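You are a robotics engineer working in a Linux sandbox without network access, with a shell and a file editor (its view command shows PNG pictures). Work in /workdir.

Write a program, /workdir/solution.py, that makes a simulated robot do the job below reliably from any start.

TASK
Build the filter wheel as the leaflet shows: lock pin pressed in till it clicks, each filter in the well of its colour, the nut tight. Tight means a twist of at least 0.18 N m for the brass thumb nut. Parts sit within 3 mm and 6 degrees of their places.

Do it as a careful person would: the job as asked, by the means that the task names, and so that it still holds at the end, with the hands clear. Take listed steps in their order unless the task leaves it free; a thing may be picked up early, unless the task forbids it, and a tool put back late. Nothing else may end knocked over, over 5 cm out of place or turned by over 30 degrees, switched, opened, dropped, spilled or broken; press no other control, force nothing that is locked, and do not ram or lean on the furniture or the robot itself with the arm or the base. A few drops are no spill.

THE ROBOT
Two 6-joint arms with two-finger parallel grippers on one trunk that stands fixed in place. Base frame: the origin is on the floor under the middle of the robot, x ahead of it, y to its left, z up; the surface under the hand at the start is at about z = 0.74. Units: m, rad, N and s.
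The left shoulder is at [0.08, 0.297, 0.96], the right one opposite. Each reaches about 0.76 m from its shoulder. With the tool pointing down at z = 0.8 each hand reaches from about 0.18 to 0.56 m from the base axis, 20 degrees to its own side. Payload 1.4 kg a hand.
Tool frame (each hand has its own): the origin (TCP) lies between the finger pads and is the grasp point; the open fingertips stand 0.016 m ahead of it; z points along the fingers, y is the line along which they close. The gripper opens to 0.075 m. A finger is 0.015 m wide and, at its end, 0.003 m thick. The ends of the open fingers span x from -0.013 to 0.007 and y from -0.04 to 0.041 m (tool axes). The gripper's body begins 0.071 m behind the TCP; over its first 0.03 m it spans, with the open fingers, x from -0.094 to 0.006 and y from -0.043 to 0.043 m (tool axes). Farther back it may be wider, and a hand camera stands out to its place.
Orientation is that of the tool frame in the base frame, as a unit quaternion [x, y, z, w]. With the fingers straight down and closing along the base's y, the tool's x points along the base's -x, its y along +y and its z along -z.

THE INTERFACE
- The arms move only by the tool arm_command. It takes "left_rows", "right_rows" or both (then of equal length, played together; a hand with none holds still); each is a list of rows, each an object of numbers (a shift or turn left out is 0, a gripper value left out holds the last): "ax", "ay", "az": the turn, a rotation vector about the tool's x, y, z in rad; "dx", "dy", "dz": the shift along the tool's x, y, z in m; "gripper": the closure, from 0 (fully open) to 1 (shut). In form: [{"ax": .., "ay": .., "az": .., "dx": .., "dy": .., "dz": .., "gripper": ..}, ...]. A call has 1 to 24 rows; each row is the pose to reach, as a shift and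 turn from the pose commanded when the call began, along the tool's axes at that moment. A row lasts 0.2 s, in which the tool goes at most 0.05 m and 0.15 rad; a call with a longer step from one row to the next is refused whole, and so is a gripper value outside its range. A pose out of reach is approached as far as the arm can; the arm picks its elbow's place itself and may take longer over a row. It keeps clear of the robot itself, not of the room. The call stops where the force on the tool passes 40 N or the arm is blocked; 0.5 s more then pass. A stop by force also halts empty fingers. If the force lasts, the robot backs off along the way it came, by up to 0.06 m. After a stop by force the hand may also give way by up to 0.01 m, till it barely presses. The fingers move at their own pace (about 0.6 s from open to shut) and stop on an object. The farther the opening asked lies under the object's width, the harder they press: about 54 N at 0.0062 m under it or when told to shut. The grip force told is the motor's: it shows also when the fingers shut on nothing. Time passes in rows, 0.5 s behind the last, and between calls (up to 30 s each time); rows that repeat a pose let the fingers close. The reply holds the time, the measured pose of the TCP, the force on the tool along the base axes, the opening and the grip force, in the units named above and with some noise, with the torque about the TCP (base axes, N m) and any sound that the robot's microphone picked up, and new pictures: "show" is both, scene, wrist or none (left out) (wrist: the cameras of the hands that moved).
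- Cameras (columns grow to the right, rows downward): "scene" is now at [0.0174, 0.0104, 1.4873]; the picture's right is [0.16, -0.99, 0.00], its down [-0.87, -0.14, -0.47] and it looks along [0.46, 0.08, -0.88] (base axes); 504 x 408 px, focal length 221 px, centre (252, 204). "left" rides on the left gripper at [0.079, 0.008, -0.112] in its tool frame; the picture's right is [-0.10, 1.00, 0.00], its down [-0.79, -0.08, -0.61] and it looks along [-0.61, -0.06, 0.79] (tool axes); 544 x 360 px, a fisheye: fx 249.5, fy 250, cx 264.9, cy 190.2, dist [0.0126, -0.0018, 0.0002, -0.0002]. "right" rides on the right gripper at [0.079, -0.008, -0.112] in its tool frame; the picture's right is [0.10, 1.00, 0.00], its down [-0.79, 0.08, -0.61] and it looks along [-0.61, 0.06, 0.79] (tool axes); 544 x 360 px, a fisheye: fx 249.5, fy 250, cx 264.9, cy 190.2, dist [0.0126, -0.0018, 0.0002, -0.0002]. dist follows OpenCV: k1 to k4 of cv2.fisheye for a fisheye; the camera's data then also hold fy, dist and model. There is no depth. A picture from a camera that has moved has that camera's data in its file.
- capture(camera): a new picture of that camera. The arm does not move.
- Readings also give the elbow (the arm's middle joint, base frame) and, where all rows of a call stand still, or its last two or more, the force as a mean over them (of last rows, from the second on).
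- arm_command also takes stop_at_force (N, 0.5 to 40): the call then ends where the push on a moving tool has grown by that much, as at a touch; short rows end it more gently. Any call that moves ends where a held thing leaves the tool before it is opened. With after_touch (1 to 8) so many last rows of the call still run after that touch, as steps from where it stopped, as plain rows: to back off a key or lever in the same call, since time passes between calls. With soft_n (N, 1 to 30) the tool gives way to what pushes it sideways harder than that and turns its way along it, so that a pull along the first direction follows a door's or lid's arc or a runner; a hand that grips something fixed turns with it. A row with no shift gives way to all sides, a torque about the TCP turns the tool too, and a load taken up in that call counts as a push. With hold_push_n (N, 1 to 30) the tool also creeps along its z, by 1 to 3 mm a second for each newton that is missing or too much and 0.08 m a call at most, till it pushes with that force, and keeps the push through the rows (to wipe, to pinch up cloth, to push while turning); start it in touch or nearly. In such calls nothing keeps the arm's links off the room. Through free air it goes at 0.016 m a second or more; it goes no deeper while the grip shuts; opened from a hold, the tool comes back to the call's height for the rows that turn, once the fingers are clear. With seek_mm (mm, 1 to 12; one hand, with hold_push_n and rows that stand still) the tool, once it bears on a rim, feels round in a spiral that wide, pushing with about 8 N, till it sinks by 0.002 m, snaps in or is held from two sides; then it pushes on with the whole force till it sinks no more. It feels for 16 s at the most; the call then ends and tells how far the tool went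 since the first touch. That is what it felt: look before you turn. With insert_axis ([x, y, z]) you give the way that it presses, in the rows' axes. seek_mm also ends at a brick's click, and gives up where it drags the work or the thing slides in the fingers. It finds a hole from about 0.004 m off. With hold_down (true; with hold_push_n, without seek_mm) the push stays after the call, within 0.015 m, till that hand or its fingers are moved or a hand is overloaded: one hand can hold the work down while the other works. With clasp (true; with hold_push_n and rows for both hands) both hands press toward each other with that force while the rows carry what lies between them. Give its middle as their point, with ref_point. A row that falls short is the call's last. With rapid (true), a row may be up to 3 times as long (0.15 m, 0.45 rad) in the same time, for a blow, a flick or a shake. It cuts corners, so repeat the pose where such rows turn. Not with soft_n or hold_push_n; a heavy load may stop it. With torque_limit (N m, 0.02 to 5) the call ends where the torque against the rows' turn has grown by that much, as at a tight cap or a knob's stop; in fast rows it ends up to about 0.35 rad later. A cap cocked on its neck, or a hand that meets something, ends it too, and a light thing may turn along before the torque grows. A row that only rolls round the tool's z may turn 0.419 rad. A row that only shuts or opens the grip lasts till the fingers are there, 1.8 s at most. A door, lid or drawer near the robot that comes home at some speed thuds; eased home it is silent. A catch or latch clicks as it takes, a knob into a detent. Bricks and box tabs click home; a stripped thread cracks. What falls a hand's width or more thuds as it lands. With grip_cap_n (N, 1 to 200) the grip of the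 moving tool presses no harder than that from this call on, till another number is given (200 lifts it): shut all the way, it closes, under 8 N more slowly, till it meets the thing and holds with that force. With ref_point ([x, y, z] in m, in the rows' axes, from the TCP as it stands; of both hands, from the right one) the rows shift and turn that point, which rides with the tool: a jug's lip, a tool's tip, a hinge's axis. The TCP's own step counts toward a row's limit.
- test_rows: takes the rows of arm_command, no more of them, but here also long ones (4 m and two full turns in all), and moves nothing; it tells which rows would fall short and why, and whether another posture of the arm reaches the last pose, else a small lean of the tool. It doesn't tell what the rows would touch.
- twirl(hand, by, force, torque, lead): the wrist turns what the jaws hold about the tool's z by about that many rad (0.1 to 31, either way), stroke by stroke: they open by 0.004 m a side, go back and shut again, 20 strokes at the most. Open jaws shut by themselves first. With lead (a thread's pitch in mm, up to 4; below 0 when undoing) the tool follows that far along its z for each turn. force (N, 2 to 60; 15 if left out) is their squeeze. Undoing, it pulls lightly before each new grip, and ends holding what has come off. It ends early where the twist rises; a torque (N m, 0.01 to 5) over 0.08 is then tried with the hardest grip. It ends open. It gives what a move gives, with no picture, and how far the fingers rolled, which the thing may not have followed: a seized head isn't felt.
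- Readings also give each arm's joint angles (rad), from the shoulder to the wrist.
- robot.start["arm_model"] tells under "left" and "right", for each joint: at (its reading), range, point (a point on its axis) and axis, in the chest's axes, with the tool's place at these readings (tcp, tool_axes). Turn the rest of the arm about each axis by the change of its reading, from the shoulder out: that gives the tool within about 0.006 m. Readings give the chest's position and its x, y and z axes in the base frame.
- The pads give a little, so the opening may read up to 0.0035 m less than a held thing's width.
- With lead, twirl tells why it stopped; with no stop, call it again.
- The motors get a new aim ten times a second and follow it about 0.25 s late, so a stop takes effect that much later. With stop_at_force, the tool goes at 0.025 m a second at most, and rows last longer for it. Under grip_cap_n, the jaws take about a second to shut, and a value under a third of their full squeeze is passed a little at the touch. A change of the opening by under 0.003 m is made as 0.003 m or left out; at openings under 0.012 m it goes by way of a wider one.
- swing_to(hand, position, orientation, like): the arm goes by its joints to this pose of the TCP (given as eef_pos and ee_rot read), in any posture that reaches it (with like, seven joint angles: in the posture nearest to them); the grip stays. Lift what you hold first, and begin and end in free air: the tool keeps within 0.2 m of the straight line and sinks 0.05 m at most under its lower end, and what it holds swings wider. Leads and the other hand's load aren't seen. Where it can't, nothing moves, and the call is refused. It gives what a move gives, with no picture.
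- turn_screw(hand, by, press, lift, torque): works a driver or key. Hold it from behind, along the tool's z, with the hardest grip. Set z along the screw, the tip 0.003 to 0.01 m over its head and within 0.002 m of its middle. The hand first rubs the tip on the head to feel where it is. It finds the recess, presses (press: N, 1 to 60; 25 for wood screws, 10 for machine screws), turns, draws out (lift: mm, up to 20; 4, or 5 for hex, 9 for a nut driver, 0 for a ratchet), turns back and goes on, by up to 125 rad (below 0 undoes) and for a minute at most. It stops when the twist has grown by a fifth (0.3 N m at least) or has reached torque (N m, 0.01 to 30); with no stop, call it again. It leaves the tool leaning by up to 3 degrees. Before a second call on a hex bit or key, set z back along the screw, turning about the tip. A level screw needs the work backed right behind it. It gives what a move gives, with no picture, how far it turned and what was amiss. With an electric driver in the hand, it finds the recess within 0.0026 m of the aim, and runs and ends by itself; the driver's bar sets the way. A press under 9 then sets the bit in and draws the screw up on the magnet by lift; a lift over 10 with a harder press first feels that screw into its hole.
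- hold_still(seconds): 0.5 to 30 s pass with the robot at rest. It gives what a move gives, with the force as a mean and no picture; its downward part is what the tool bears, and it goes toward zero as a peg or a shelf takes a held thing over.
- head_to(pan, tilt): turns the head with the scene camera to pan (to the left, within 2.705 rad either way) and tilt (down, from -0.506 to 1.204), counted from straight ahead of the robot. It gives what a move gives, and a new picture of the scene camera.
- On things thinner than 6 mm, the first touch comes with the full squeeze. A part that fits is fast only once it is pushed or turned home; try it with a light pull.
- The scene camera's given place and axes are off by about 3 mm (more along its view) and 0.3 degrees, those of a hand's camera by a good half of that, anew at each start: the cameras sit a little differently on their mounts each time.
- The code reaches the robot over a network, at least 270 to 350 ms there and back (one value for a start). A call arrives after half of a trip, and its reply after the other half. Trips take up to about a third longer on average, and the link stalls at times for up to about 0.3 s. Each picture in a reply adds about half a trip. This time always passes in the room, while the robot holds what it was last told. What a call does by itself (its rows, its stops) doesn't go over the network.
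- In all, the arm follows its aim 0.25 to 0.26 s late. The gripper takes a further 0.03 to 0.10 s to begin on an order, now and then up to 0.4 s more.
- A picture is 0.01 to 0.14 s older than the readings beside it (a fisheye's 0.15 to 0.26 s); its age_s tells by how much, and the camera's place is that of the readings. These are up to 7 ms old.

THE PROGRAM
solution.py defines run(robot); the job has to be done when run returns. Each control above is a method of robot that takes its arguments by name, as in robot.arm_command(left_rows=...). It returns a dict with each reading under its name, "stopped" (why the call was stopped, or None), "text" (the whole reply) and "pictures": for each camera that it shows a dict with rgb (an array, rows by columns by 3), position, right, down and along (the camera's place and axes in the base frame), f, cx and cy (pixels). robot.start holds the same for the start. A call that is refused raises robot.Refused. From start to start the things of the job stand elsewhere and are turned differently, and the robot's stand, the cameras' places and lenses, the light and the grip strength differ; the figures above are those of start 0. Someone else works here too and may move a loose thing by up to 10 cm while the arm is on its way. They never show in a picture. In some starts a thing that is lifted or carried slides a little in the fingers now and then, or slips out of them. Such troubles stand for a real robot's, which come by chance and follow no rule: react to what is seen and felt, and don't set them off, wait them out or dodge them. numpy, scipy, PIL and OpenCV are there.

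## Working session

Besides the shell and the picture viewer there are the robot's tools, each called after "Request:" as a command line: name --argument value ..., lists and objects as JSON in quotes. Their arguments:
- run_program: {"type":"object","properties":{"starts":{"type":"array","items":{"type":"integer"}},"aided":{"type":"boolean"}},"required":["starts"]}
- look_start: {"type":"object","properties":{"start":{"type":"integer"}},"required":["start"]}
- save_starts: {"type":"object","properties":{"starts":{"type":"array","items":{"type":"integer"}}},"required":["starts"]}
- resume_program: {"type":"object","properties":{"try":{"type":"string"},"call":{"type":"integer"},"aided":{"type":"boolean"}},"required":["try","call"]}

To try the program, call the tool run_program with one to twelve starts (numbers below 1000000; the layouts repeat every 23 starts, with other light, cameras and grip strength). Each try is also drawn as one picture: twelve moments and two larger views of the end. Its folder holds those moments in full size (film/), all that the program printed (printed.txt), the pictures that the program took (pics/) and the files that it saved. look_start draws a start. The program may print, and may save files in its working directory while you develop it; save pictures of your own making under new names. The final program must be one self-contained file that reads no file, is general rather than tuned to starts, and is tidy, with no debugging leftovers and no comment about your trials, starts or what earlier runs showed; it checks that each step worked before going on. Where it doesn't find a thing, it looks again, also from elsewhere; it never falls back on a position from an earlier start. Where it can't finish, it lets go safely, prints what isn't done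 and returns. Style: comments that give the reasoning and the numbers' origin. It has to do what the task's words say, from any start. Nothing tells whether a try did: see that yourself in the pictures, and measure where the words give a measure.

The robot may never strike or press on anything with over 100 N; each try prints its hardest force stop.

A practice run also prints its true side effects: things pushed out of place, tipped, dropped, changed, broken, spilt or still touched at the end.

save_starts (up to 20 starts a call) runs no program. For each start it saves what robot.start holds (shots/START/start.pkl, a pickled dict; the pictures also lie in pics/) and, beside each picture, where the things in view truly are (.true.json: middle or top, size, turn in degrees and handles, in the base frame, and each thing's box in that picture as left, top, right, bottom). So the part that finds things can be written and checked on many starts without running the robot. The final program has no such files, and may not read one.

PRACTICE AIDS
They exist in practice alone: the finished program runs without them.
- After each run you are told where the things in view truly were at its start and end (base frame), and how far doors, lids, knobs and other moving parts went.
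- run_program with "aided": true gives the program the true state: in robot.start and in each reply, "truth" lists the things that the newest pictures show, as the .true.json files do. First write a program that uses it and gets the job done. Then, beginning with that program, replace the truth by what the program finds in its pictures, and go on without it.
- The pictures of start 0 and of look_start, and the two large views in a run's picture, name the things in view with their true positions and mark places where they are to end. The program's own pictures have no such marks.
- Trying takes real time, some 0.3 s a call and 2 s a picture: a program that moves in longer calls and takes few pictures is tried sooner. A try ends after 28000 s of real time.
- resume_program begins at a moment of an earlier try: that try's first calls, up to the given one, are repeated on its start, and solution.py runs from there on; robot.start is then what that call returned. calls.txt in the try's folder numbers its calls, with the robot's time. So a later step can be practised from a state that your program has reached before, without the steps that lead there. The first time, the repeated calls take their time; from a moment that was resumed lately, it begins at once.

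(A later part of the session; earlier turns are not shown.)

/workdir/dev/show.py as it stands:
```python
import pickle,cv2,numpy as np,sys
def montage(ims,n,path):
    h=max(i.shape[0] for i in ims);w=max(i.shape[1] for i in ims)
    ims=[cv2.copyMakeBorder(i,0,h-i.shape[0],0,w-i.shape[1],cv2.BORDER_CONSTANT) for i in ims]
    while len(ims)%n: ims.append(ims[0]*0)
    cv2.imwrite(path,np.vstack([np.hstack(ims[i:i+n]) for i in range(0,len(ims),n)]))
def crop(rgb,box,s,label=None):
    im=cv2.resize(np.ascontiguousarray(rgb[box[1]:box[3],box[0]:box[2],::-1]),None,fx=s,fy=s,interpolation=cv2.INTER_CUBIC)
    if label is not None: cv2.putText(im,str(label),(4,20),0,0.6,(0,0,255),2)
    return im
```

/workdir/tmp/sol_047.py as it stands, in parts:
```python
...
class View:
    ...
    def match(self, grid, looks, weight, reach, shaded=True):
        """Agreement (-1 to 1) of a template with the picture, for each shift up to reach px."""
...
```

```bash
cd /workdir && cat > solution.py <<'E'
import json
def run(robot):
    for t in robot.start['truth']:
        if any(k in json.dumps(t) for k in ('pin','turret','lamp')): print(json.dumps(t))
    print({k:v for k,v in robot.start.items() if k.startswith('left')})
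E
sed -n 105,122p runs/050_start89/calls.txt; sed -n 1,60p dev/dv.py
```

```text
105 411.9 s arm_command
106 417.6 s arm_command
107 424.7 s arm_command
108 430.4 s arm_command
109 437.6 s arm_command
110 443.3 s arm_command
111 446.7 s arm_command
112 449.2 s arm_command
113 452.0 s arm_command
114 454.4 s arm_command
115 457.3 s arm_command
116 459.8 s arm_command
117 462.6 s arm_command
118 465.0 s arm_command
119 467.9 s arm_command
120 470.3 s arm_command
121 473.2 s arm_command
122 475.4 s arm_command
import sys,pickle,time; sys.path.insert(0,'/workdir/dev')
from core import *
from show import montage
np.set_printoptions(linewidth=200,suppress=True,precision=2)
NAMES={'filter viewer lamp':'lamp','filter turret':'turret','brass collar':'collar','opal diffuser':'diffuser','lock pin':'pin','pin holder':'holder','keeper ring':'keeper','thick washer':'washer','brass thumb nut':'nut',**{c+' filter cell':c for c in TINTS}}
def truth(T):
    o={}
    for t in T:
        if t['name'] in NAMES:
            n=NAMES[t['name']]; c=np.array(t['centre'],float)
            if n=='turret': c=c-polar(.01,t['yaw']*DEG)
            if n=='lamp': c=c-polar(.002,t['yaw']*DEG)
            o[n]=dict(c=c,yaw=t['yaw'],tilt=t['tilt'],z=t['foot_top_z'])
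    return o
MID=dict(lamp=52,turret=17,collar=7,diffuser=6,pin=17,holder=10,keeper=7,washer=5,nut=7.5,**{c:8 for c in TINTS})
def centre(b): return b.point(MID[b.name]*MM*EZ)
def overlay(W,view,rgb,s=2,label=None):
    im=cv2.resize(np.ascontiguousarray(rgb[...,::-1]),None,fx=s,fy=s,interpolation=cv2.INTER_CUBIC)
    scene=W.scene(view)
    for k,(b,_,_) in enumerate(scene):
        if b.name in('floor','leaflet'): continue
        o=view.edges(scene,k)
        if len(o[0])<6: continue
        _,miss,trust=view.measure(b,*o,1.5)
        p,R=b.pose()
        for u,m,t in zip(view.project(p+o[0]@R.T),miss,trust):
            c=(255,0,0) if t<.3 else (0,255,0) if abs(m)<.6 else (0,0,255)
            x,y=np.round((u+.5)*s-.5).astype(int); cv2.circle(im,(int(x),int(y)),1 if s>2 else 0,c,-1)
    if label: cv2.putText(im,str(label),(4,20),0,0.6,(0,0,255),2)
    return im
class Log:
    """Wraps the robot: logs every call, keeps the truth and the pictures."""
    def __init__(s,robot):
        s.r=robot; s.f=open('log.txt','a'); s.start=robot.start; s.Refused=robot.Refused; s.T=truth(robot.start.get('truth') or []); s.n=0; s.rec=[]
    def say(s,*a): print(*a,file=s.f,flush=True)
    def __getattr__(s,name):
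        fn=getattr(s.r,name)
        def call(**kw):
            r=fn(**kw); s.n+=1
            if isinstance(r,dict):
                s.now=truth(r.get('truth') or []); s.T.update(s.now)
                txt=' | '.join(l for l in r['text'].split('\n') if l.strip() and 'joints allow' not in l and not l.startswith(('left_','right_','chest','head pan','t:','truth','pictures')))
                o={k:(len(v) if k.endswith('rows') else v) for k,v in kw.items()}
                side='left' if 'left_rows' in kw or kw.get('hand')=='left' else 'right'
                o.pop('show',0); o.pop('insert_axis',0); o.pop('position',0); o.pop('orientation',0); o.pop('like',0); o.pop('hand',0)
                s.say('  #%d'%s.n,name.replace('arm_command',''),*['%s=%s'%(k.replace('_rows',''),v) for k,v in o.items()],'t',r.get('t'),'F',r.get(side+'_ft_force'),'open',r.get(side+'_opening'),r.get(side+'_finger_force'),'STOP %s'%r['stopped'] if r.get('stopped') else '',txt[:600])
            return r
        return call
def lay_truth(W,T):
    for n,b in W.parts.items():
        if n in T: W.lay(b,T[n]["c"]*[1,1,0]-(polar(.007,T[n]["yaw"]*DEG) if n=="pin" else 0),T[n]["yaw"]*DEG,90*DEG*(n=="pin"))
class X:
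    """Experiment harness."""
    def __init__(s,robot):
        s.robot=Log(robot); s.say=s.robot.say; s.W=World(robot.start); s.arms=[Arm(s.robot,s.W,k) for k in('left','right')]; s.P=s.W.parts; s.lamp=s.P['lamp']
    def note(s,tag=''):
        a=s.arm; r=a.reply; s.robot.rec.append((tag,a.side,a.aim.copy(),a.hand.q.copy(),r.get(a.side+'_mean force') or r[a.side+'_ft_force'],r[a.side+'_ft_torque'])); pickle.dump(s.robot.rec,open('rec.pkl','wb'))
    def begin(s):
        for a in s.arms: a.park()
        v=s.W.head_view(s.robot.head_to(pan=.15,tilt=1.0)['pictures']['scene']); s.W.find_table_edge(v); lay_truth(s.W,s.robot.T); s.W.observe(v)
```

Request:
resume_program --try "050_start89" --call 114 --aided true

```text
start 89: the program ran to its end; ended at 455 s after 0 calls; force stops 0; side effects: turret pin is still touched; picture: runs/052_start89/film.png
truly, at the start (base frame, m): filter viewer lamp middle [0.483, 0.118, 0.792], turned -89.0 degrees; opal diffuser middle [0.387, 0.366, 0.746], turned -90.0 degrees; brass collar middle [0.423, 0.312, 0.747], turned -40.0 degrees; filter turret middle [0.549, 0.417, 0.757], turned 81.0 degrees; red filter cell middle [0.549, -0.097, 0.748], turned -12.0 degrees; orange filter cell middle [0.615, 0.148, 0.748], turned -70.0 degrees; yellow filter cell middle [0.484, -0.214, 0.748], turned -150.0 degrees; green filter cell middle [0.55, -0.165, 0.748], turned -154.0 degrees; blue filter cell middle [0.426, -0.293, 0.748], turned -115.0 degrees; purple filter cell middle [0.458, -0.106, 0.748], turned 104.0 degrees; keeper ring middle [0.377, -0.055, 0.747], turned 101.0 degrees; thick washer middle [0.388, -0.203, 0.745], turned -132.0 degrees; brass thumb nut middle [0.339, 0.044, 0.747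], turned 57.0 degrees; pin holder middle [0.375, 0.475, 0.75], turned -90.0 degrees
truly, at the end (base frame, m): filter viewer lamp middle [0.483, 0.118, 0.792], turned -89.0 degrees; filter turret middle [0.482, 0.109, 0.809], turned -95.0 degrees; red filter cell middle [0.549, -0.097, 0.748], turned -12.0 degrees; orange filter cell middle [0.615, 0.148, 0.748], turned -70.0 degrees; yellow filter cell middle [0.484, -0.214, 0.748], turned -150.0 degrees; green filter cell middle [0.55, -0.165, 0.748], turned -154.0 degrees; blue filter cell middle [0.426, -0.293, 0.748], turned -115.0 degrees; purple filter cell middle [0.458, -0.106, 0.748], turned 104.0 degrees; keeper ring middle [0.377, -0.055, 0.747], turned 101.0 degrees; thick washer middle [0.388, -0.203, 0.745], turned -132.0 degrees; brass thumb nut middle [0.339, 0.044, 0.747], turned 57.0 degrees; lock pin middle [0.478, 0.034, 0.882], turned -138.0 degrees; leaflet middle [0.803, 0.117, 0.873], turned -98.0 degrees
{"name": "filter viewer lamp", "centre": [0.483, 0.118, 0.792], "size": [0.204, 0.176, 0.104], "yaw": -89.0, "tilt": 0, "foot_top_z": [0.74, 0.844]}
{"name": "filter turret", "centre": [0.482, 0.109, 0.809], "size": [0.176, 0.154, 0.034], "yaw": -95.0, "tilt": 0, "foot_top_z": [0.792, 0.826]}
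{"name": "lock pin", "centre": [0.478, 0.034, 0.882], "size": [0.014, 0.014, 0.034], "yaw": -138.0, "tilt": 13, "foot_top_z": [0.863, 0.9]}
{'left_eef_pos': [0.4755, 0.0294, 0.8939], 'left_ee_rot': [0.914, 0.314, 0.237, -0.102], 'left_ft_force': [0.3, 0.0, -0.8], 'left_mean force': [-0.09, -0.21, -0.7], 'left_ft_torque': [0.0, -0.02, 0.0], 'left_opening': 0.0129, 'left_finger_force': 51.8, 'left_joint angles': [0.824, 0.894, 0.0, 1.056, 1.183, 2.091, -1.66], 'left_elbow': [0.214, 0.134, 1.125], "left joints allow a turn about the tool's z of": [0.349, -1.047]}
```

```bash
cd /workdir && awk '{printf "%s:%.1f ", $1, $2-p; p=$2}' runs/050_start89/calls.txt; echo; cat runs/050_start89/pics/110_left.json; echo; grep -h '"t"' runs/050_start89/pics/1[01]*.json | head -3
```

```text
1:4.5 2:4.1 3:1.5 4:13.2 5:2.1 6:2.9 7:4.3 8:2.2 9:1.5 10:2.8 11:2.2 12:4.3 13:4.3 14:5.5 15:4.3 16:5.6 17:4.7 18:2.1 19:2.1 20:2.4 21:4.7 22:4.0 23:2.1 24:2.8 25:4.4 26:2.2 27:1.4 28:2.8 29:2.0 30:4.1 31:2.0 32:4.4 33:4.3 34:5.6 35:2.2 36:1.8 37:2.4 38:2.4 39:2.9 40:6.1 41:2.0 42:2.8 43:4.3 44:2.2 45:1.4 46:2.8 47:2.2 48:4.7 49:4.3 50:5.8 51:4.3 52:5.7 53:4.1 54:2.2 55:1.9 56:2.4 57:3.6 58:4.9 59:2.7 60:5.9 61:2.3 62:5.8 63:4.4 64:2.4 65:2.1 66:2.3 67:2.4 68:2.7 69:5.3 70:2.0 71:2.3 72:4.2 73:2.2 74:2.9 75:4.4 76:2.2 77:1.4 78:2.8 79:2.5 80:5.6 81:2.1 82:2.0 83:5.8 84:5.9 85:7.4 86:4.5 87:5.7 88:5.8 89:7.0 90:4.5 91:7.0 92:4.4 93:5.6 94:6.9 95:4.5 96:6.9 97:4.5 98:6.9 99:4.5 100:5.4 101:6.8 102:4.6 103:6.8 104:5.7 105:7.1 106:5.7 107:7.1 108:5.7 109:7.2 110:5.7 111:3.4 112:2.5 113:2.8 114:2.4 115:2.9 116:2.5 117:2.8 118:2.4 119:2.9 120:2.4 121:2.9 122:2.2 123:2.9 124:2.5 125:2.8 126:2.5 127:2.8 128:2.2 129:2.9 130:2.1 131:2.8 132:2.2 133:2.9 134:2.1 135:2.8 136:2.1 137:2.8 138:2.1 139:2.8 140:2.1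 141:2.8 142:2.0 143:2.9 144:2.0 145:3.0 146:2.0 147:2.9 148:2.1 149:2.9 150:2.0 
{"position": [0.4831, 0.0149, 0.9847], "right": [0.5548, -0.8289, -0.0716], "down": [-0.8299, -0.5575, 0.0234], "along": [-0.0592, 0.0465, -0.9972], "f": 249.5, "cx": 264.9, "cy": 190.2, "fy": 250.0, "dist": [0.0126, -0.0018, 0.0002, -0.0002], "model": "fisheye", "age_s": 0.194}
```

Request:
resume_program --try "050_start89" --call 84 --aided true

```text
start 89: the program ran to its end; ended at 290 s after 0 calls; force stops 0; side effects: turret pin is still touched; picture: runs/053_start89/film.png
truly, at the start (base frame, m): filter viewer lamp middle [0.483, 0.118, 0.792], turned -89.0 degrees; opal diffuser middle [0.387, 0.366, 0.746], turned -90.0 degrees; brass collar middle [0.423, 0.312, 0.747], turned -40.0 degrees; filter turret middle [0.549, 0.417, 0.757], turned 81.0 degrees; red filter cell middle [0.549, -0.097, 0.748], turned -12.0 degrees; orange filter cell middle [0.615, 0.148, 0.748], turned -70.0 degrees; yellow filter cell middle [0.484, -0.214, 0.748], turned -150.0 degrees; green filter cell middle [0.55, -0.165, 0.748], turned -154.0 degrees; blue filter cell middle [0.426, -0.293, 0.748], turned -115.0 degrees; purple filter cell middle [0.458, -0.106, 0.748], turned 104.0 degrees; keeper ring middle [0.377, -0.055, 0.747], turned 101.0 degrees; thick washer middle [0.388, -0.203, 0.745], turned -132.0 degrees; brass thumb nut middle [0.339, 0.044, 0.747], turned 57.0 degrees; pin holder middle [0.375, 0.475, 0.75], turned -90.0 degrees
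truly, at the end (base frame, m): filter viewer lamp middle [0.483, 0.118, 0.792], turned -89.0 degrees; filter turret middle [0.484, 0.11, 0.809], turned -89.0 degrees; red filter cell middle [0.549, -0.097, 0.748], turned -12.0 degrees; orange filter cell middle [0.615, 0.148, 0.748], turned -70.0 degrees; yellow filter cell middle [0.484, -0.214, 0.748], turned -150.0 degrees; green filter cell middle [0.55, -0.165, 0.748], turned -154.0 degrees; blue filter cell middle [0.426, -0.293, 0.748], turned -115.0 degrees; purple filter cell middle [0.458, -0.106, 0.748], turned 104.0 degrees; keeper ring middle [0.377, -0.055, 0.747], turned 101.0 degrees; thick washer middle [0.388, -0.203, 0.745], turned -132.0 degrees; brass thumb nut middle [0.339, 0.044, 0.747], turned 57.0 degrees; lock pin middle [0.483, 0.031, 0.823], turned -139.0 degrees; leaflet middle [0.803, 0.117, 0.873], turned -98.0 degrees
{"name": "filter viewer lamp", "centre": [0.483, 0.118, 0.792], "size": [0.204, 0.176, 0.104], "yaw": -89.0, "tilt": 0, "foot_top_z": [0.74, 0.844]}
{"name": "filter turret", "centre": [0.484, 0.11, 0.809], "size": [0.176, 0.154, 0.034], "yaw": -89.0, "tilt": 0, "foot_top_z": [0.792, 0.826]}
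{"name": "lock pin", "centre": [0.483, 0.031, 0.823], "size": [0.014, 0.014, 0.034], "yaw": -139.0, "tilt": 3, "foot_top_z": [0.806, 0.84]}
{'left_eef_pos': [0.4784, 0.0244, 0.835], 'left_ee_rot': [0.901, 0.309, 0.283, -0.109], 'left_ft_force': [0.4, 0.0, -0.3], 'left_mean force': [-0.57, 0.58, -0.07], 'left_ft_torque': [0.01, -0.01, 0.0], 'left_opening': 0.0126, 'left_finger_force': 52.0, 'left_joint angles': [0.848, 0.988, 0.0, 1.173, 0.963, 2.187, -1.637], 'left_elbow': [0.219, 0.12, 1.106], "left joints allow a turn about the tool's z of": [0.349, -3.84]}
```

Request:
resume_program --try "050_start89" --call 85 --aided true

```text
start 89: the program ran to its end; ended at 297 s after 0 calls; force stops 0; side effects: turret pin is still touched; picture: runs/054_start89/film.png
truly, at the start (base frame, m): filter viewer lamp middle [0.483, 0.118, 0.792], turned -89.0 degrees; opal diffuser middle [0.387, 0.366, 0.746], turned -90.0 degrees; brass collar middle [0.423, 0.312, 0.747], turned -40.0 degrees; filter turret middle [0.549, 0.417, 0.757], turned 81.0 degrees; red filter cell middle [0.549, -0.097, 0.748], turned -12.0 degrees; orange filter cell middle [0.615, 0.148, 0.748], turned -70.0 degrees; yellow filter cell middle [0.484, -0.214, 0.748], turned -150.0 degrees; green filter cell middle [0.55, -0.165, 0.748], turned -154.0 degrees; blue filter cell middle [0.426, -0.293, 0.748], turned -115.0 degrees; purple filter cell middle [0.458, -0.106, 0.748], turned 104.0 degrees; keeper ring middle [0.377, -0.055, 0.747], turned 101.0 degrees; thick washer middle [0.388, -0.203, 0.745], turned -132.0 degrees; brass thumb nut middle [0.339, 0.044, 0.747], turned 57.0 degrees; pin holder middle [0.375, 0.475, 0.75], turned -90.0 degrees
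truly, at the end (base frame, m): filter viewer lamp middle [0.483, 0.118, 0.792], turned -89.0 degrees; filter turret middle [0.483, 0.11, 0.809], turned -89.0 degrees; red filter cell middle [0.549, -0.097, 0.748], turned -12.0 degrees; orange filter cell middle [0.615, 0.148, 0.748], turned -70.0 degrees; yellow filter cell middle [0.484, -0.214, 0.748], turned -150.0 degrees; green filter cell middle [0.55, -0.165, 0.748], turned -154.0 degrees; blue filter cell middle [0.426, -0.293, 0.748], turned -115.0 degrees; purple filter cell middle [0.458, -0.106, 0.748], turned 104.0 degrees; keeper ring middle [0.377, -0.055, 0.747], turned 101.0 degrees; thick washer middle [0.388, -0.203, 0.745], turned -132.0 degrees; brass thumb nut middle [0.339, 0.044, 0.747], turned 57.0 degrees; lock pin middle [0.482, 0.031, 0.813], turned -139.0 degrees; leaflet middle [0.803, 0.117, 0.873], turned -98.0 degrees
{"name": "filter viewer lamp", "centre": [0.483, 0.118, 0.792], "size": [0.204, 0.176, 0.104], "yaw": -89.0, "tilt": 0, "foot_top_z": [0.74, 0.844]}
{"name": "filter turret", "centre": [0.483, 0.11, 0.809], "size": [0.176, 0.154, 0.034], "yaw": -89.0, "tilt": 0, "foot_top_z": [0.792, 0.826]}
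{"name": "lock pin", "centre": [0.482, 0.031, 0.813], "size": [0.014, 0.014, 0.034], "yaw": -139.0, "tilt": 3, "foot_top_z": [0.795, 0.83]}
{'left_eef_pos': [0.4772, 0.025, 0.8239], 'left_ee_rot': [0.904, 0.307, 0.277, -0.109], 'left_ft_force': [-1.0, 1.5, 3.1], 'left_mean force': [-2.45, 2.53, 3.41], 'left_ft_torque': [0.03, -0.01, -0.01], 'left_opening': 0.0125, 'left_finger_force': 52.1, 'left_joint angles': [0.846, 0.998, 0.0, 1.19, 0.937, 2.175, -1.646], 'left_elbow': [0.22, 0.119, 1.103], "left joints allow a turn about the tool's z of": [0.349, -3.84]}
```

Request:
resume_program --try "050_start89" --call 78 --aided true

```text
start 89: the program ran to its end; ended at 266 s after 0 calls; force stops 0; side effects: turret pin is still touched; picture: runs/055_start89/film.png
truly, at the start (base frame, m): filter viewer lamp middle [0.483, 0.118, 0.792], turned -89.0 degrees; opal diffuser middle [0.387, 0.366, 0.746], turned -90.0 degrees; brass collar middle [0.423, 0.312, 0.747], turned -40.0 degrees; filter turret middle [0.549, 0.417, 0.757], turned 81.0 degrees; red filter cell middle [0.549, -0.097, 0.748], turned -12.0 degrees; orange filter cell middle [0.615, 0.148, 0.748], turned -70.0 degrees; yellow filter cell middle [0.484, -0.214, 0.748], turned -150.0 degrees; green filter cell middle [0.55, -0.165, 0.748], turned -154.0 degrees; blue filter cell middle [0.426, -0.293, 0.748], turned -115.0 degrees; purple filter cell middle [0.458, -0.106, 0.748], turned 104.0 degrees; keeper ring middle [0.377, -0.055, 0.747], turned 101.0 degrees; thick washer middle [0.388, -0.203, 0.745], turned -132.0 degrees; brass thumb nut middle [0.339, 0.044, 0.747], turned 57.0 degrees; pin holder middle [0.375, 0.475, 0.75], turned -90.0 degrees
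truly, at the end (base frame, m): filter viewer lamp middle [0.483, 0.118, 0.792], turned -89.0 degrees; opal diffuser middle [0.432, 0.119, 0.784], turned -110.0 degrees; brass collar middle [0.483, 0.12, 0.785], turned -63.0 degrees; filter turret middle [0.484, 0.11, 0.809], turned -89.0 degrees; red filter cell middle [0.549, -0.097, 0.748], turned -12.0 degrees; orange filter cell middle [0.615, 0.148, 0.748], turned -70.0 degrees; yellow filter cell middle [0.484, -0.214, 0.748], turned -150.0 degrees; green filter cell middle [0.55, -0.165, 0.748], turned -154.0 degrees; blue filter cell middle [0.426, -0.293, 0.748], turned -115.0 degrees; purple filter cell middle [0.458, -0.106, 0.748], turned 104.0 degrees; keeper ring middle [0.377, -0.055, 0.747], turned 101.0 degrees; thick washer middle [0.388, -0.203, 0.745], turned -132.0 degrees; brass thumb nut middle [0.339, 0.044, 0.747], turned 57.0 degrees; lock pin middle [0.554, 0.266, 0.774], turned 48.0 degrees; pin holder middle [0.375, 0.475, 0.75], turned -90.0 degrees; leaflet middle [0.803, 0.117, 0.873], turned -98.0 degrees
{"name": "filter viewer lamp", "centre": [0.483, 0.118, 0.792], "size": [0.204, 0.176, 0.104], "yaw": -89.0, "tilt": 0, "foot_top_z": [0.74, 0.844]}
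{"name": "filter turret", "centre": [0.484, 0.11, 0.809], "size": [0.176, 0.154, 0.034], "yaw": -89.0, "tilt": 0, "foot_top_z": [0.792, 0.826]}
{"name": "lock pin", "centre": [0.554, 0.266, 0.774], "size": [0.014, 0.014, 0.034], "yaw": 48.0, "tilt": 90, "foot_top_z": [0.767, 0.782]}
{"name": "pin holder", "centre": [0.375, 0.475, 0.75], "size": [0.048, 0.048, 0.02], "yaw": -90.0, "tilt": 0, "foot_top_z": [0.74, 0.76]}
{'left_eef_pos': [0.5425, 0.2732, 0.7851], 'left_ee_rot': [0.223, 0.875, -0.093, 0.419], 'left_ft_force': [0.8, -0.2, -0.9], 'left_mean force': [0.07, 0.01, -0.79], 'left_ft_torque': [0.01, -0.02, 0.0], 'left_opening': 0.0126, 'left_finger_force': 53.3, 'left_joint angles': [-0.044, 0.648, 0.0, 2.054, -0.379, 1.182, -0.372], 'left_elbow': [0.239, 0.308, 1.171], "left joints allow a turn about the tool's z of": [1.571, -2.443]}
```

```bash
cd /workdir && cp tmp/sol_047.py solution.py; cat > tmp/pinstat.py <<'E'
import glob,re,sys
for f in sorted(glob.glob('/workdir/runs/0[3-4]*/log.txt')):
    L=[l.rstrip() for l in open(f) if not re.match(r'  #\d+ ',l)]
    on=False; g=None; rows=[]
    for l in L:
        if l.startswith('STEP'): on=l.startswith('STEP pin')
        if on and l.startswith(' grip'): g='90>0' in l; typ='END ' if ' 90>0' in l else 'SIDE'; n=0
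        if on and g and l.startswith(('  above','  lower')) and n<2:
            n+=1; rows.append(re.sub(r' +',' ',l.split('bel')[1].split('agr')[0]))
    if rows: print(f.split('/')[-2][:3],f.split('start')[1][:2].strip('/'),typ,*rows[:2],sep='|')
E
python tmp/pinstat.py | sort -t'|' -k3,3
```

```text
032|10|SIDE| [-0.1 -0.9 22.8] t1 true [ 0. -1.5 22.5] t2 | [ 0.5 -1.3 10.5] t2 true [ 0.1 -2.5 10.5] t3 
032|14|SIDE| [ 1.1 0.4 24.2] t0 true [ 1. 1. 24.5] t2 | [ 0.8 -0.4 10.3] t0 true [ 1. -0. 10.5] t2 
032|2|SIDE| [ 0.2 1.2 22.8] t0 true [-0.7 1.3 22.5] t1 | [ 0.9 0.7 10.9] t0 true [-0.5 0.3 10.5] t1 
032|3|SIDE| [ 0.4 -2.1 23. ] t1 true [-0.7 -1.9 22.5] t2 | [-0.6 -0.8 10.7] t0 true [-1.6 -0.8 10.5] t4 
032|5|SIDE| [ 1.9 -0. 22.6] t1 true [ 2. -1.1 23.5] t1 | [ 1.2 -0.8 9.9] t1 true [ 1. -2. 10.5] t1 
032|9|SIDE| [ 0.2 0. 23.1] t2 true [-0.1 -1.1 22.5] t3 | [-0.3 1. 10.7] t0 true [-0.6 -0.2 10.5] t1 
035|0|SIDE| [ 1.3 -0.3 23.8] t0 true [ 1. -0. 23.5] t2 | [ 0.2 -0. 11.1] t2 true [ 0. -0. 11.5] t0 
035|11|SIDE| [ 0.8 -1.6 24.4] t1 true [ 0.3 -1.2 24.5] t2 | [ 1.1 -0.4 10.4] t0 true [ 0.6 -0.2 10.5] t3 
035|12|SIDE| [-0.4 0.9 22.3] t1 true [-0.5 1.4 22.5] t1 | [ 1.3 -0.5 10.9] t1 true [ 0.6 0.6 10.5] t1 
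035|13|SIDE| [ 0.4 0. 22.6] t1 true [ 0.1 0. 22.5] t3 | [ 0.4 0.5 10.8] t0 true [ 0.1 0. 10.5] t3 
035|15|SIDE| [ 0.6 -0.2 23.1] t1 true [ 0.7 0.4 24.5] t1 | [-0. -1. 9.8] t1 true [-0.3 0.1 11.5] t0 
035|16|SIDE| [ 1. -0.8 23.3] t0 true [ 1.1 -0.4 23.5] t3 | [ 0.9 -0.7 11.4] t0 true [ 1.1 0.6 11.5] t2 
035|17|SIDE| [ 1.4 0.8 23.7] t1 true [ 1. 1. 25.5] t0 | [ 0.6 -0.4 9.7] t1 true [ 1. -0. 11.5] t1 
035|1|SIDE| [ 0.1 -2.3 20.7] t0 true [ 0.5 -1.5 20.5] t1 | [-0.2 0. 10.7] t1 true [ 0.3 0.5 10.5] t1 
035|4|SIDE| [ 1.2 -0.9 21.8] t1 true [ 2. -1.5 21.5] t2 | [ 0.1 0. 11.3] t0 true [ 1. -0.5 10.5] t0 
035|6|SIDE| [ 0.2 -0.5 23.1] t1 true [-0.6 -0.6 22.5] t1 | [ 0.1 -0.1 10.9] t1 true [-0.7 0.4 10.5] t2 
035|7|SIDE| [ 2. 0.5 21.6] t0 true [ 2. 0.5 21.5] t1 | [ 0.5 0.4 10.5] t0 true [ 0. -0.5 10.5] t0 
035|8|SIDE| [ 1.4 1.2 22.7] t1 true [ 1. 1. 22.5] t2 | [ 0.3 -0. 10.7] t1 true [ 0. -1. 10.5] t2 
038|10|SIDE| [ 0.1 -1.4 22.5] t0 true [ 0.1 -2.5 22.5] t1 | [ 0.2 -0.1 11.2] t0 true [ 0. -1.5 11.5] t3 
038|14|SIDE| [ 1.6 0.1 22. ] t1 true [ 2. 1. 21.5] t1 | [ 0.7 -0.3 11.2] t0 true [ 1. -0. 10.5] t2 
038|18|SIDE| [ 1. 0.4 22. ] t0 true [ 1.1 1. 23.5] t3 | [ 0.9 -0. 9.9] t0 true [ 1.1 -0. 11.5] t3 
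038|19|SIDE| [ 1. -1.3 23.2] t1 true [-0. -1.5 23.5] t2 | [ 0.8 -0.5 10.9] t1 true [-0. -1.5 10.5] t2 
038|20|SIDE| [ 1. -0.8 24.6] t1 true [ 1. 0.5 25.5] t1 | [ 0.3 -0.6 10.3] t1 true [ 0. 0.5 10.5] t2 
038|21|SIDE| [ 0.5 0.4 22.8] t0 true [ 1.2 0.1 25.5] t2 | [-0. 0.3 7.6] t0 true [ 0.2 0. 10.5] t2 
038|22|SIDE| [ 2. 0.6 22.3] t1 true [ 1.2 -0.1 22.5] t3 | [ 0.1 0.5 10.3] t1 true [-0.1 0.4 10.5] t2 
038|2|SIDE| [ 1.3 -0.5 22.2] t1 true [-0.3 -0.7 21.5] t1 | [ 0.9 0.6 11.1] t1 true [ 0.5 0.5 10.5] t1 
038|3|SIDE| [ 0.9 -0.9 22. ] t2 true [ 0.4 -1. 21.5] t2 | [-0.4 -0. 10. ] t0 true [-0.5 0.1 10.5] t3 
038|4|SIDE| [-0.9 0.5 22.9] t2 true [ 0. 0.5 22.5] t3 | [-0.5 -0.6 11.3] t1 true [ 1. 0.5 11.5] t1 
038|5|SIDE| [ 1.9 0.4 23.8] t1 true [ 1. -1. 24.5] t0 | [ 1.5 -1. 9.8] t1 true [-0.1 -4. 10.5] t1 
038|9|SIDE| [ 0.6 0.7 22.9] t2 true [ 0.8 -0.7 22.5] t3 | [-0.3 0.4 10.7] t1 true [-0.6 -0.2 10.5] t1 
039|23|SIDE| [-0.3 -0.2 23. ] t0 true [-1. -1. 23.5] t1 | [-0.5 -0. 10.1] t1 true [ 0. -1. 10.5] t3 
039|24|SIDE| [ 0.1 -0.2 24.3] t1 true [ 0.3 0.5 23.5] t1 | [-0.1 0. 10.9] t0 true [ 0.3 0.5 10.5] t2 
039|25|SIDE| [ 0.1 0.2 22.4] t2 true [ 0.5 0.5 21.5] t3 | [ 0.5 -0.1 10.9] t0 true [-0.5 0.3 10.5] t1 
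039|26|SIDE| [ 0.1 -0. 23.3] t0 true [-0.6 -0.9 23.5] t1 | [ 0.4 -0.8 9.6] t0 true [-0.7 -1.9 9.5] t1 
039|29|SIDE| [-0.5 -1.1 23.8] t1 true [-0.6 -0.6 23.5] t3 | [-0.1 0. 11. ] t1 true [ 0.2 1.5 10.5] t1 
039|30|SIDE| [ 1.2 -0.6 25.7] t1 true [ 1.1 -2.5 25.5] t2 | [-0.5 -1. 10.8] t0 true [-1. -1.5 10.5] t4 
039|31|SIDE| [ 0.6 -0.6 23. ] t0 true [ 0. -1. 22.5] t2 | [ 0.9 -0. 11.2] t0 true [ 0. -1. 11.5] t3 
039|37|SIDE| [ 0.5 0.1 23. ] t1 true [ 1. -0. 24.5] t1 | [ 0.3 -0.3 9.9] t0 true [ 1. -0. 11.5] t2 
045|50|SIDE| [-0.4 3. 23.8] t0 true [-0. 2.5 23.5] t2 | [ 1.1 4.1 14.8] t1 true [ 1.9 4.5 14.5] t1 
045|62|SIDE| [ 0.4 2.9 24.1] t1 true [-0. 2.5 23.5] t6 | [ 0.9 2. 10.9] t0 true [ 1. 1.6 10.5] t5 
046|62|SIDE| [-1.2 11.3 21.2] t1 true [-1.5 11.4 20.5] t5 | [-1.5 14.2 14.9] t1 true [-1.6 14.4 14.5] t4 
```

```bash
cd /workdir && ls -t tmp/*.py dev/*.py | head -30; for f in $(ls -t tmp/*.py | head -12); do if grep -q rec.pkl $f; then echo "== $f"; cat $f; fi; done | head -120
```

```text
tmp/pinstat.py
tmp/dr.py
tmp/reach1.py
tmp/sol_047.py
dev/core.py
tmp/pinlen.py
tmp/pin62b.py
tmp/pin62.py
dev/inj.py
tmp/fake62.py
tmp/sol_043.py
tmp/pin1.py
tmp/zoom.py
tmp/sheet.py
dev/dj.py
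tmp/sol_040.py
tmp/last2.py
tmp/last.py
tmp/sv5.py
tmp/sv4.py
tmp/sv3.py
tmp/sv2.py
tmp/e14.py
tmp/e13.py
tmp/e12.py
tmp/cf1.py
tmp/e11.py
tmp/sv1.py
tmp/tr.py
tmp/t5.py
```

```bash
cd /workdir && cat tmp/pinlen.py; grep -l rec.pkl tmp/*.py dev/*.py | tr '\n' ' '; cat dev/rp.py 2>/dev/null | head -70
```

```text
"""Outward misses (px) of the held pin's edges, by kind, in unaided tries replayed from their pictures."""
import sys,io,contextlib
src=open('/workdir/tmp/fake62.py').read()
src=src.replace("take=Arm.take","""take=Arm.take
def report(a):
    b=job.parts['pin']; v=a.view; sc=job.world.scene(v); k=[t[0] for t in sc].index(b); pts,tan,st=v.edges(sc,k)
    _,miss,trust=v.measure(b,pts,tan,st,2.5); p,R=b.pose(); w=p+pts@R.T; px,nrm,_=v.across(w,tan@R.T)
    z=pts[:,2]*1e3; wall=abs(tan[:,2])>.9; c=v.project(b.point(waist('pin')))
    axis_px=v.project(p+(pts*[0,0,1])@R.T); out=np.where(wall,np.sign(np.sum(nrm*(px-axis_px),1)),np.sign(np.sum(nrm*(px-c),1)))*miss
    mid=abs(np.sum(unit(px-c)*unit(v.project(p)-c),1))>.85
    g=lambda m:'%5.2f'%np.median(out[m&(trust>.3)]) if (m&(trust>.3)).any() else '  -  '
    q,A=b.local()
    print('PIN',F.n,'pitch %.1f'%(np.arctan2(A[0,2],-A[2,2])/DEG),'tip',(q*1e3).round(1),'top',g(~wall&(z>30)&mid),'foot',g(~wall&(z<20)&mid),'head',g(wall&(z>14)),'shaft',g(wall&(z<14)))
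""")
src=src.replace("    take(a,reply)\n","    take(a,reply)\n    if reply.get('pictures') and a.held and a.held.name=='pin': report(a)\n")
src=src.replace("def lower(s,*a,**k):","def lower(s,*a,**k):\n        if s.arm.held.name=='pin' and s.arm.held.pose()[1][2,2]>.9: raise Stop")
exec(src)
tmp/b1.py tmp/b2.py tmp/e3.py tmp/em2.py tmp/k.py tmp/nt0.py tmp/nt2.py tmp/nt3.py tmp/nt4.py tmp/nt5.py tmp/nt6.py tmp/nt7.py tmp/p5.py tmp/rep.py tmp/sl.py tmp/sl2.py tmp/st2.py dev/dj.py dev/dv.py dev/rp.py """Offline replay: python dev/rp.py RUN CK first last [-o calls...]; overlays go to tmp/a.png"""
import sys,glob,os; sys.path.insert(0,'/workdir/dev')
import dj
from dj import *
class Stop(BaseException): pass
def load(run):
    d=sorted(glob.glob('/workdir/runs/%s*'%run))[0]; start,rec=pickle.load(open(d+'/rec.pkl','rb'))
    files=sorted(glob.glob(d+'/pics/*.png'),key=lambda f:int(f.split('/')[-1].split('_')[0])); n=sum(len(r[3].get('pictures') or {}) for r in rec); files=files[len(files)-n:]
    it=iter(files)
    for r in rec:
        for c,p in (r[3].get('pictures') or {}).items(): p['file']=next(it)
    return d,start,rec
def rgb(p): return cv2.imread(p['file'])[...,::-1].copy()
class Fake:
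    Refused=Exception
    def __init__(s,start,rec,n,last): s.start=start; s.rec={r[0]:r for r in rec}; s.n=n; s.last=last
    def __getattr__(s,name):
        def call(**kw):
            s.n+=1
            if s.n>s.last or s.n not in s.rec: raise Stop
            n,nm,k,r=s.rec[s.n]
            if nm!=name or {a:len(b) for a,b in k.items() if a.endswith('rows')}.keys()!={a:0 for a in kw if a.endswith('rows')}.keys() or k.get('show')!=kw.get('show'): print('diverged at',n); raise Stop
            r=dict(r)
            if r.get('pictures'): r['pictures']={c:{**p,'rgb':rgb(p)} for c,p in r['pictures'].items()}
            return r
        return call
def replay(run,ck,last,hook=None):
    d,start,rec=load(run); os.makedirs('/workdir/tmp/rp',exist_ok=True); os.chdir('/workdir/tmp/rp'); open('log.txt','w')
    R=dj.R=Rec(Fake(start,rec,ck,last)); R.now={}; core.print=lambda *a: R.say('>>',*a)
    if ck:
        job,T=pickle.load(open(d+'/ck%d.pkl'%ck,'rb')); R.T=T; R.n=ck; job.hook(R)
        for n,b in job.parts.items(): b.solids=SHAPES[n]
    else: job=DJob(R)
    take=Arm.take
    def t(a,reply):
        take(a,reply)
        if hook and reply.get('pictures'): hook(job,a,R,reply['pictures'][a.side])
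    Arm.take=t
    try: job.resume() if ck else job.build()
    except Stop: pass
    finally: Arm.take=take
    return job,R
if __name__=='__main__':
    a=sys.argv[1:]; o={'-c':'0,0,544,360','-s':'1','-n':'3'}
    for k in list(o):
        if k in a: i=a.index(k); o[k]=a[i+1]; del a[i:i+2]
    run,ck,*want=a; want=list(map(int,want)); ims=[]; s=int(o['-s']); x0,y0,x1,y1=[s*int(v) for v in o['-c'].split(',')]
    def hook(job,arm,R,p):
        if R.n in want:
            im=overlay(job.world,arm.view,p['rgb'],s)[y0:y1,x0:x1].copy(); cv2.putText(im,str(R.n),(4,20),0,.6,(0,0,255),2); ims.append(im)
            print(R.n,{k[:3]:'%.2f %s'%(v,dj.err(job.parts[k])) for k,v in arm.seen.items() if np.linalg.norm(job.parts[k].pose()[0]-arm.hand.pose()[0])<.15})
    replay(run,int(ck),max(want),hook); montage(ims,int(o['-n']),'/workdir/tmp/a.png')
```

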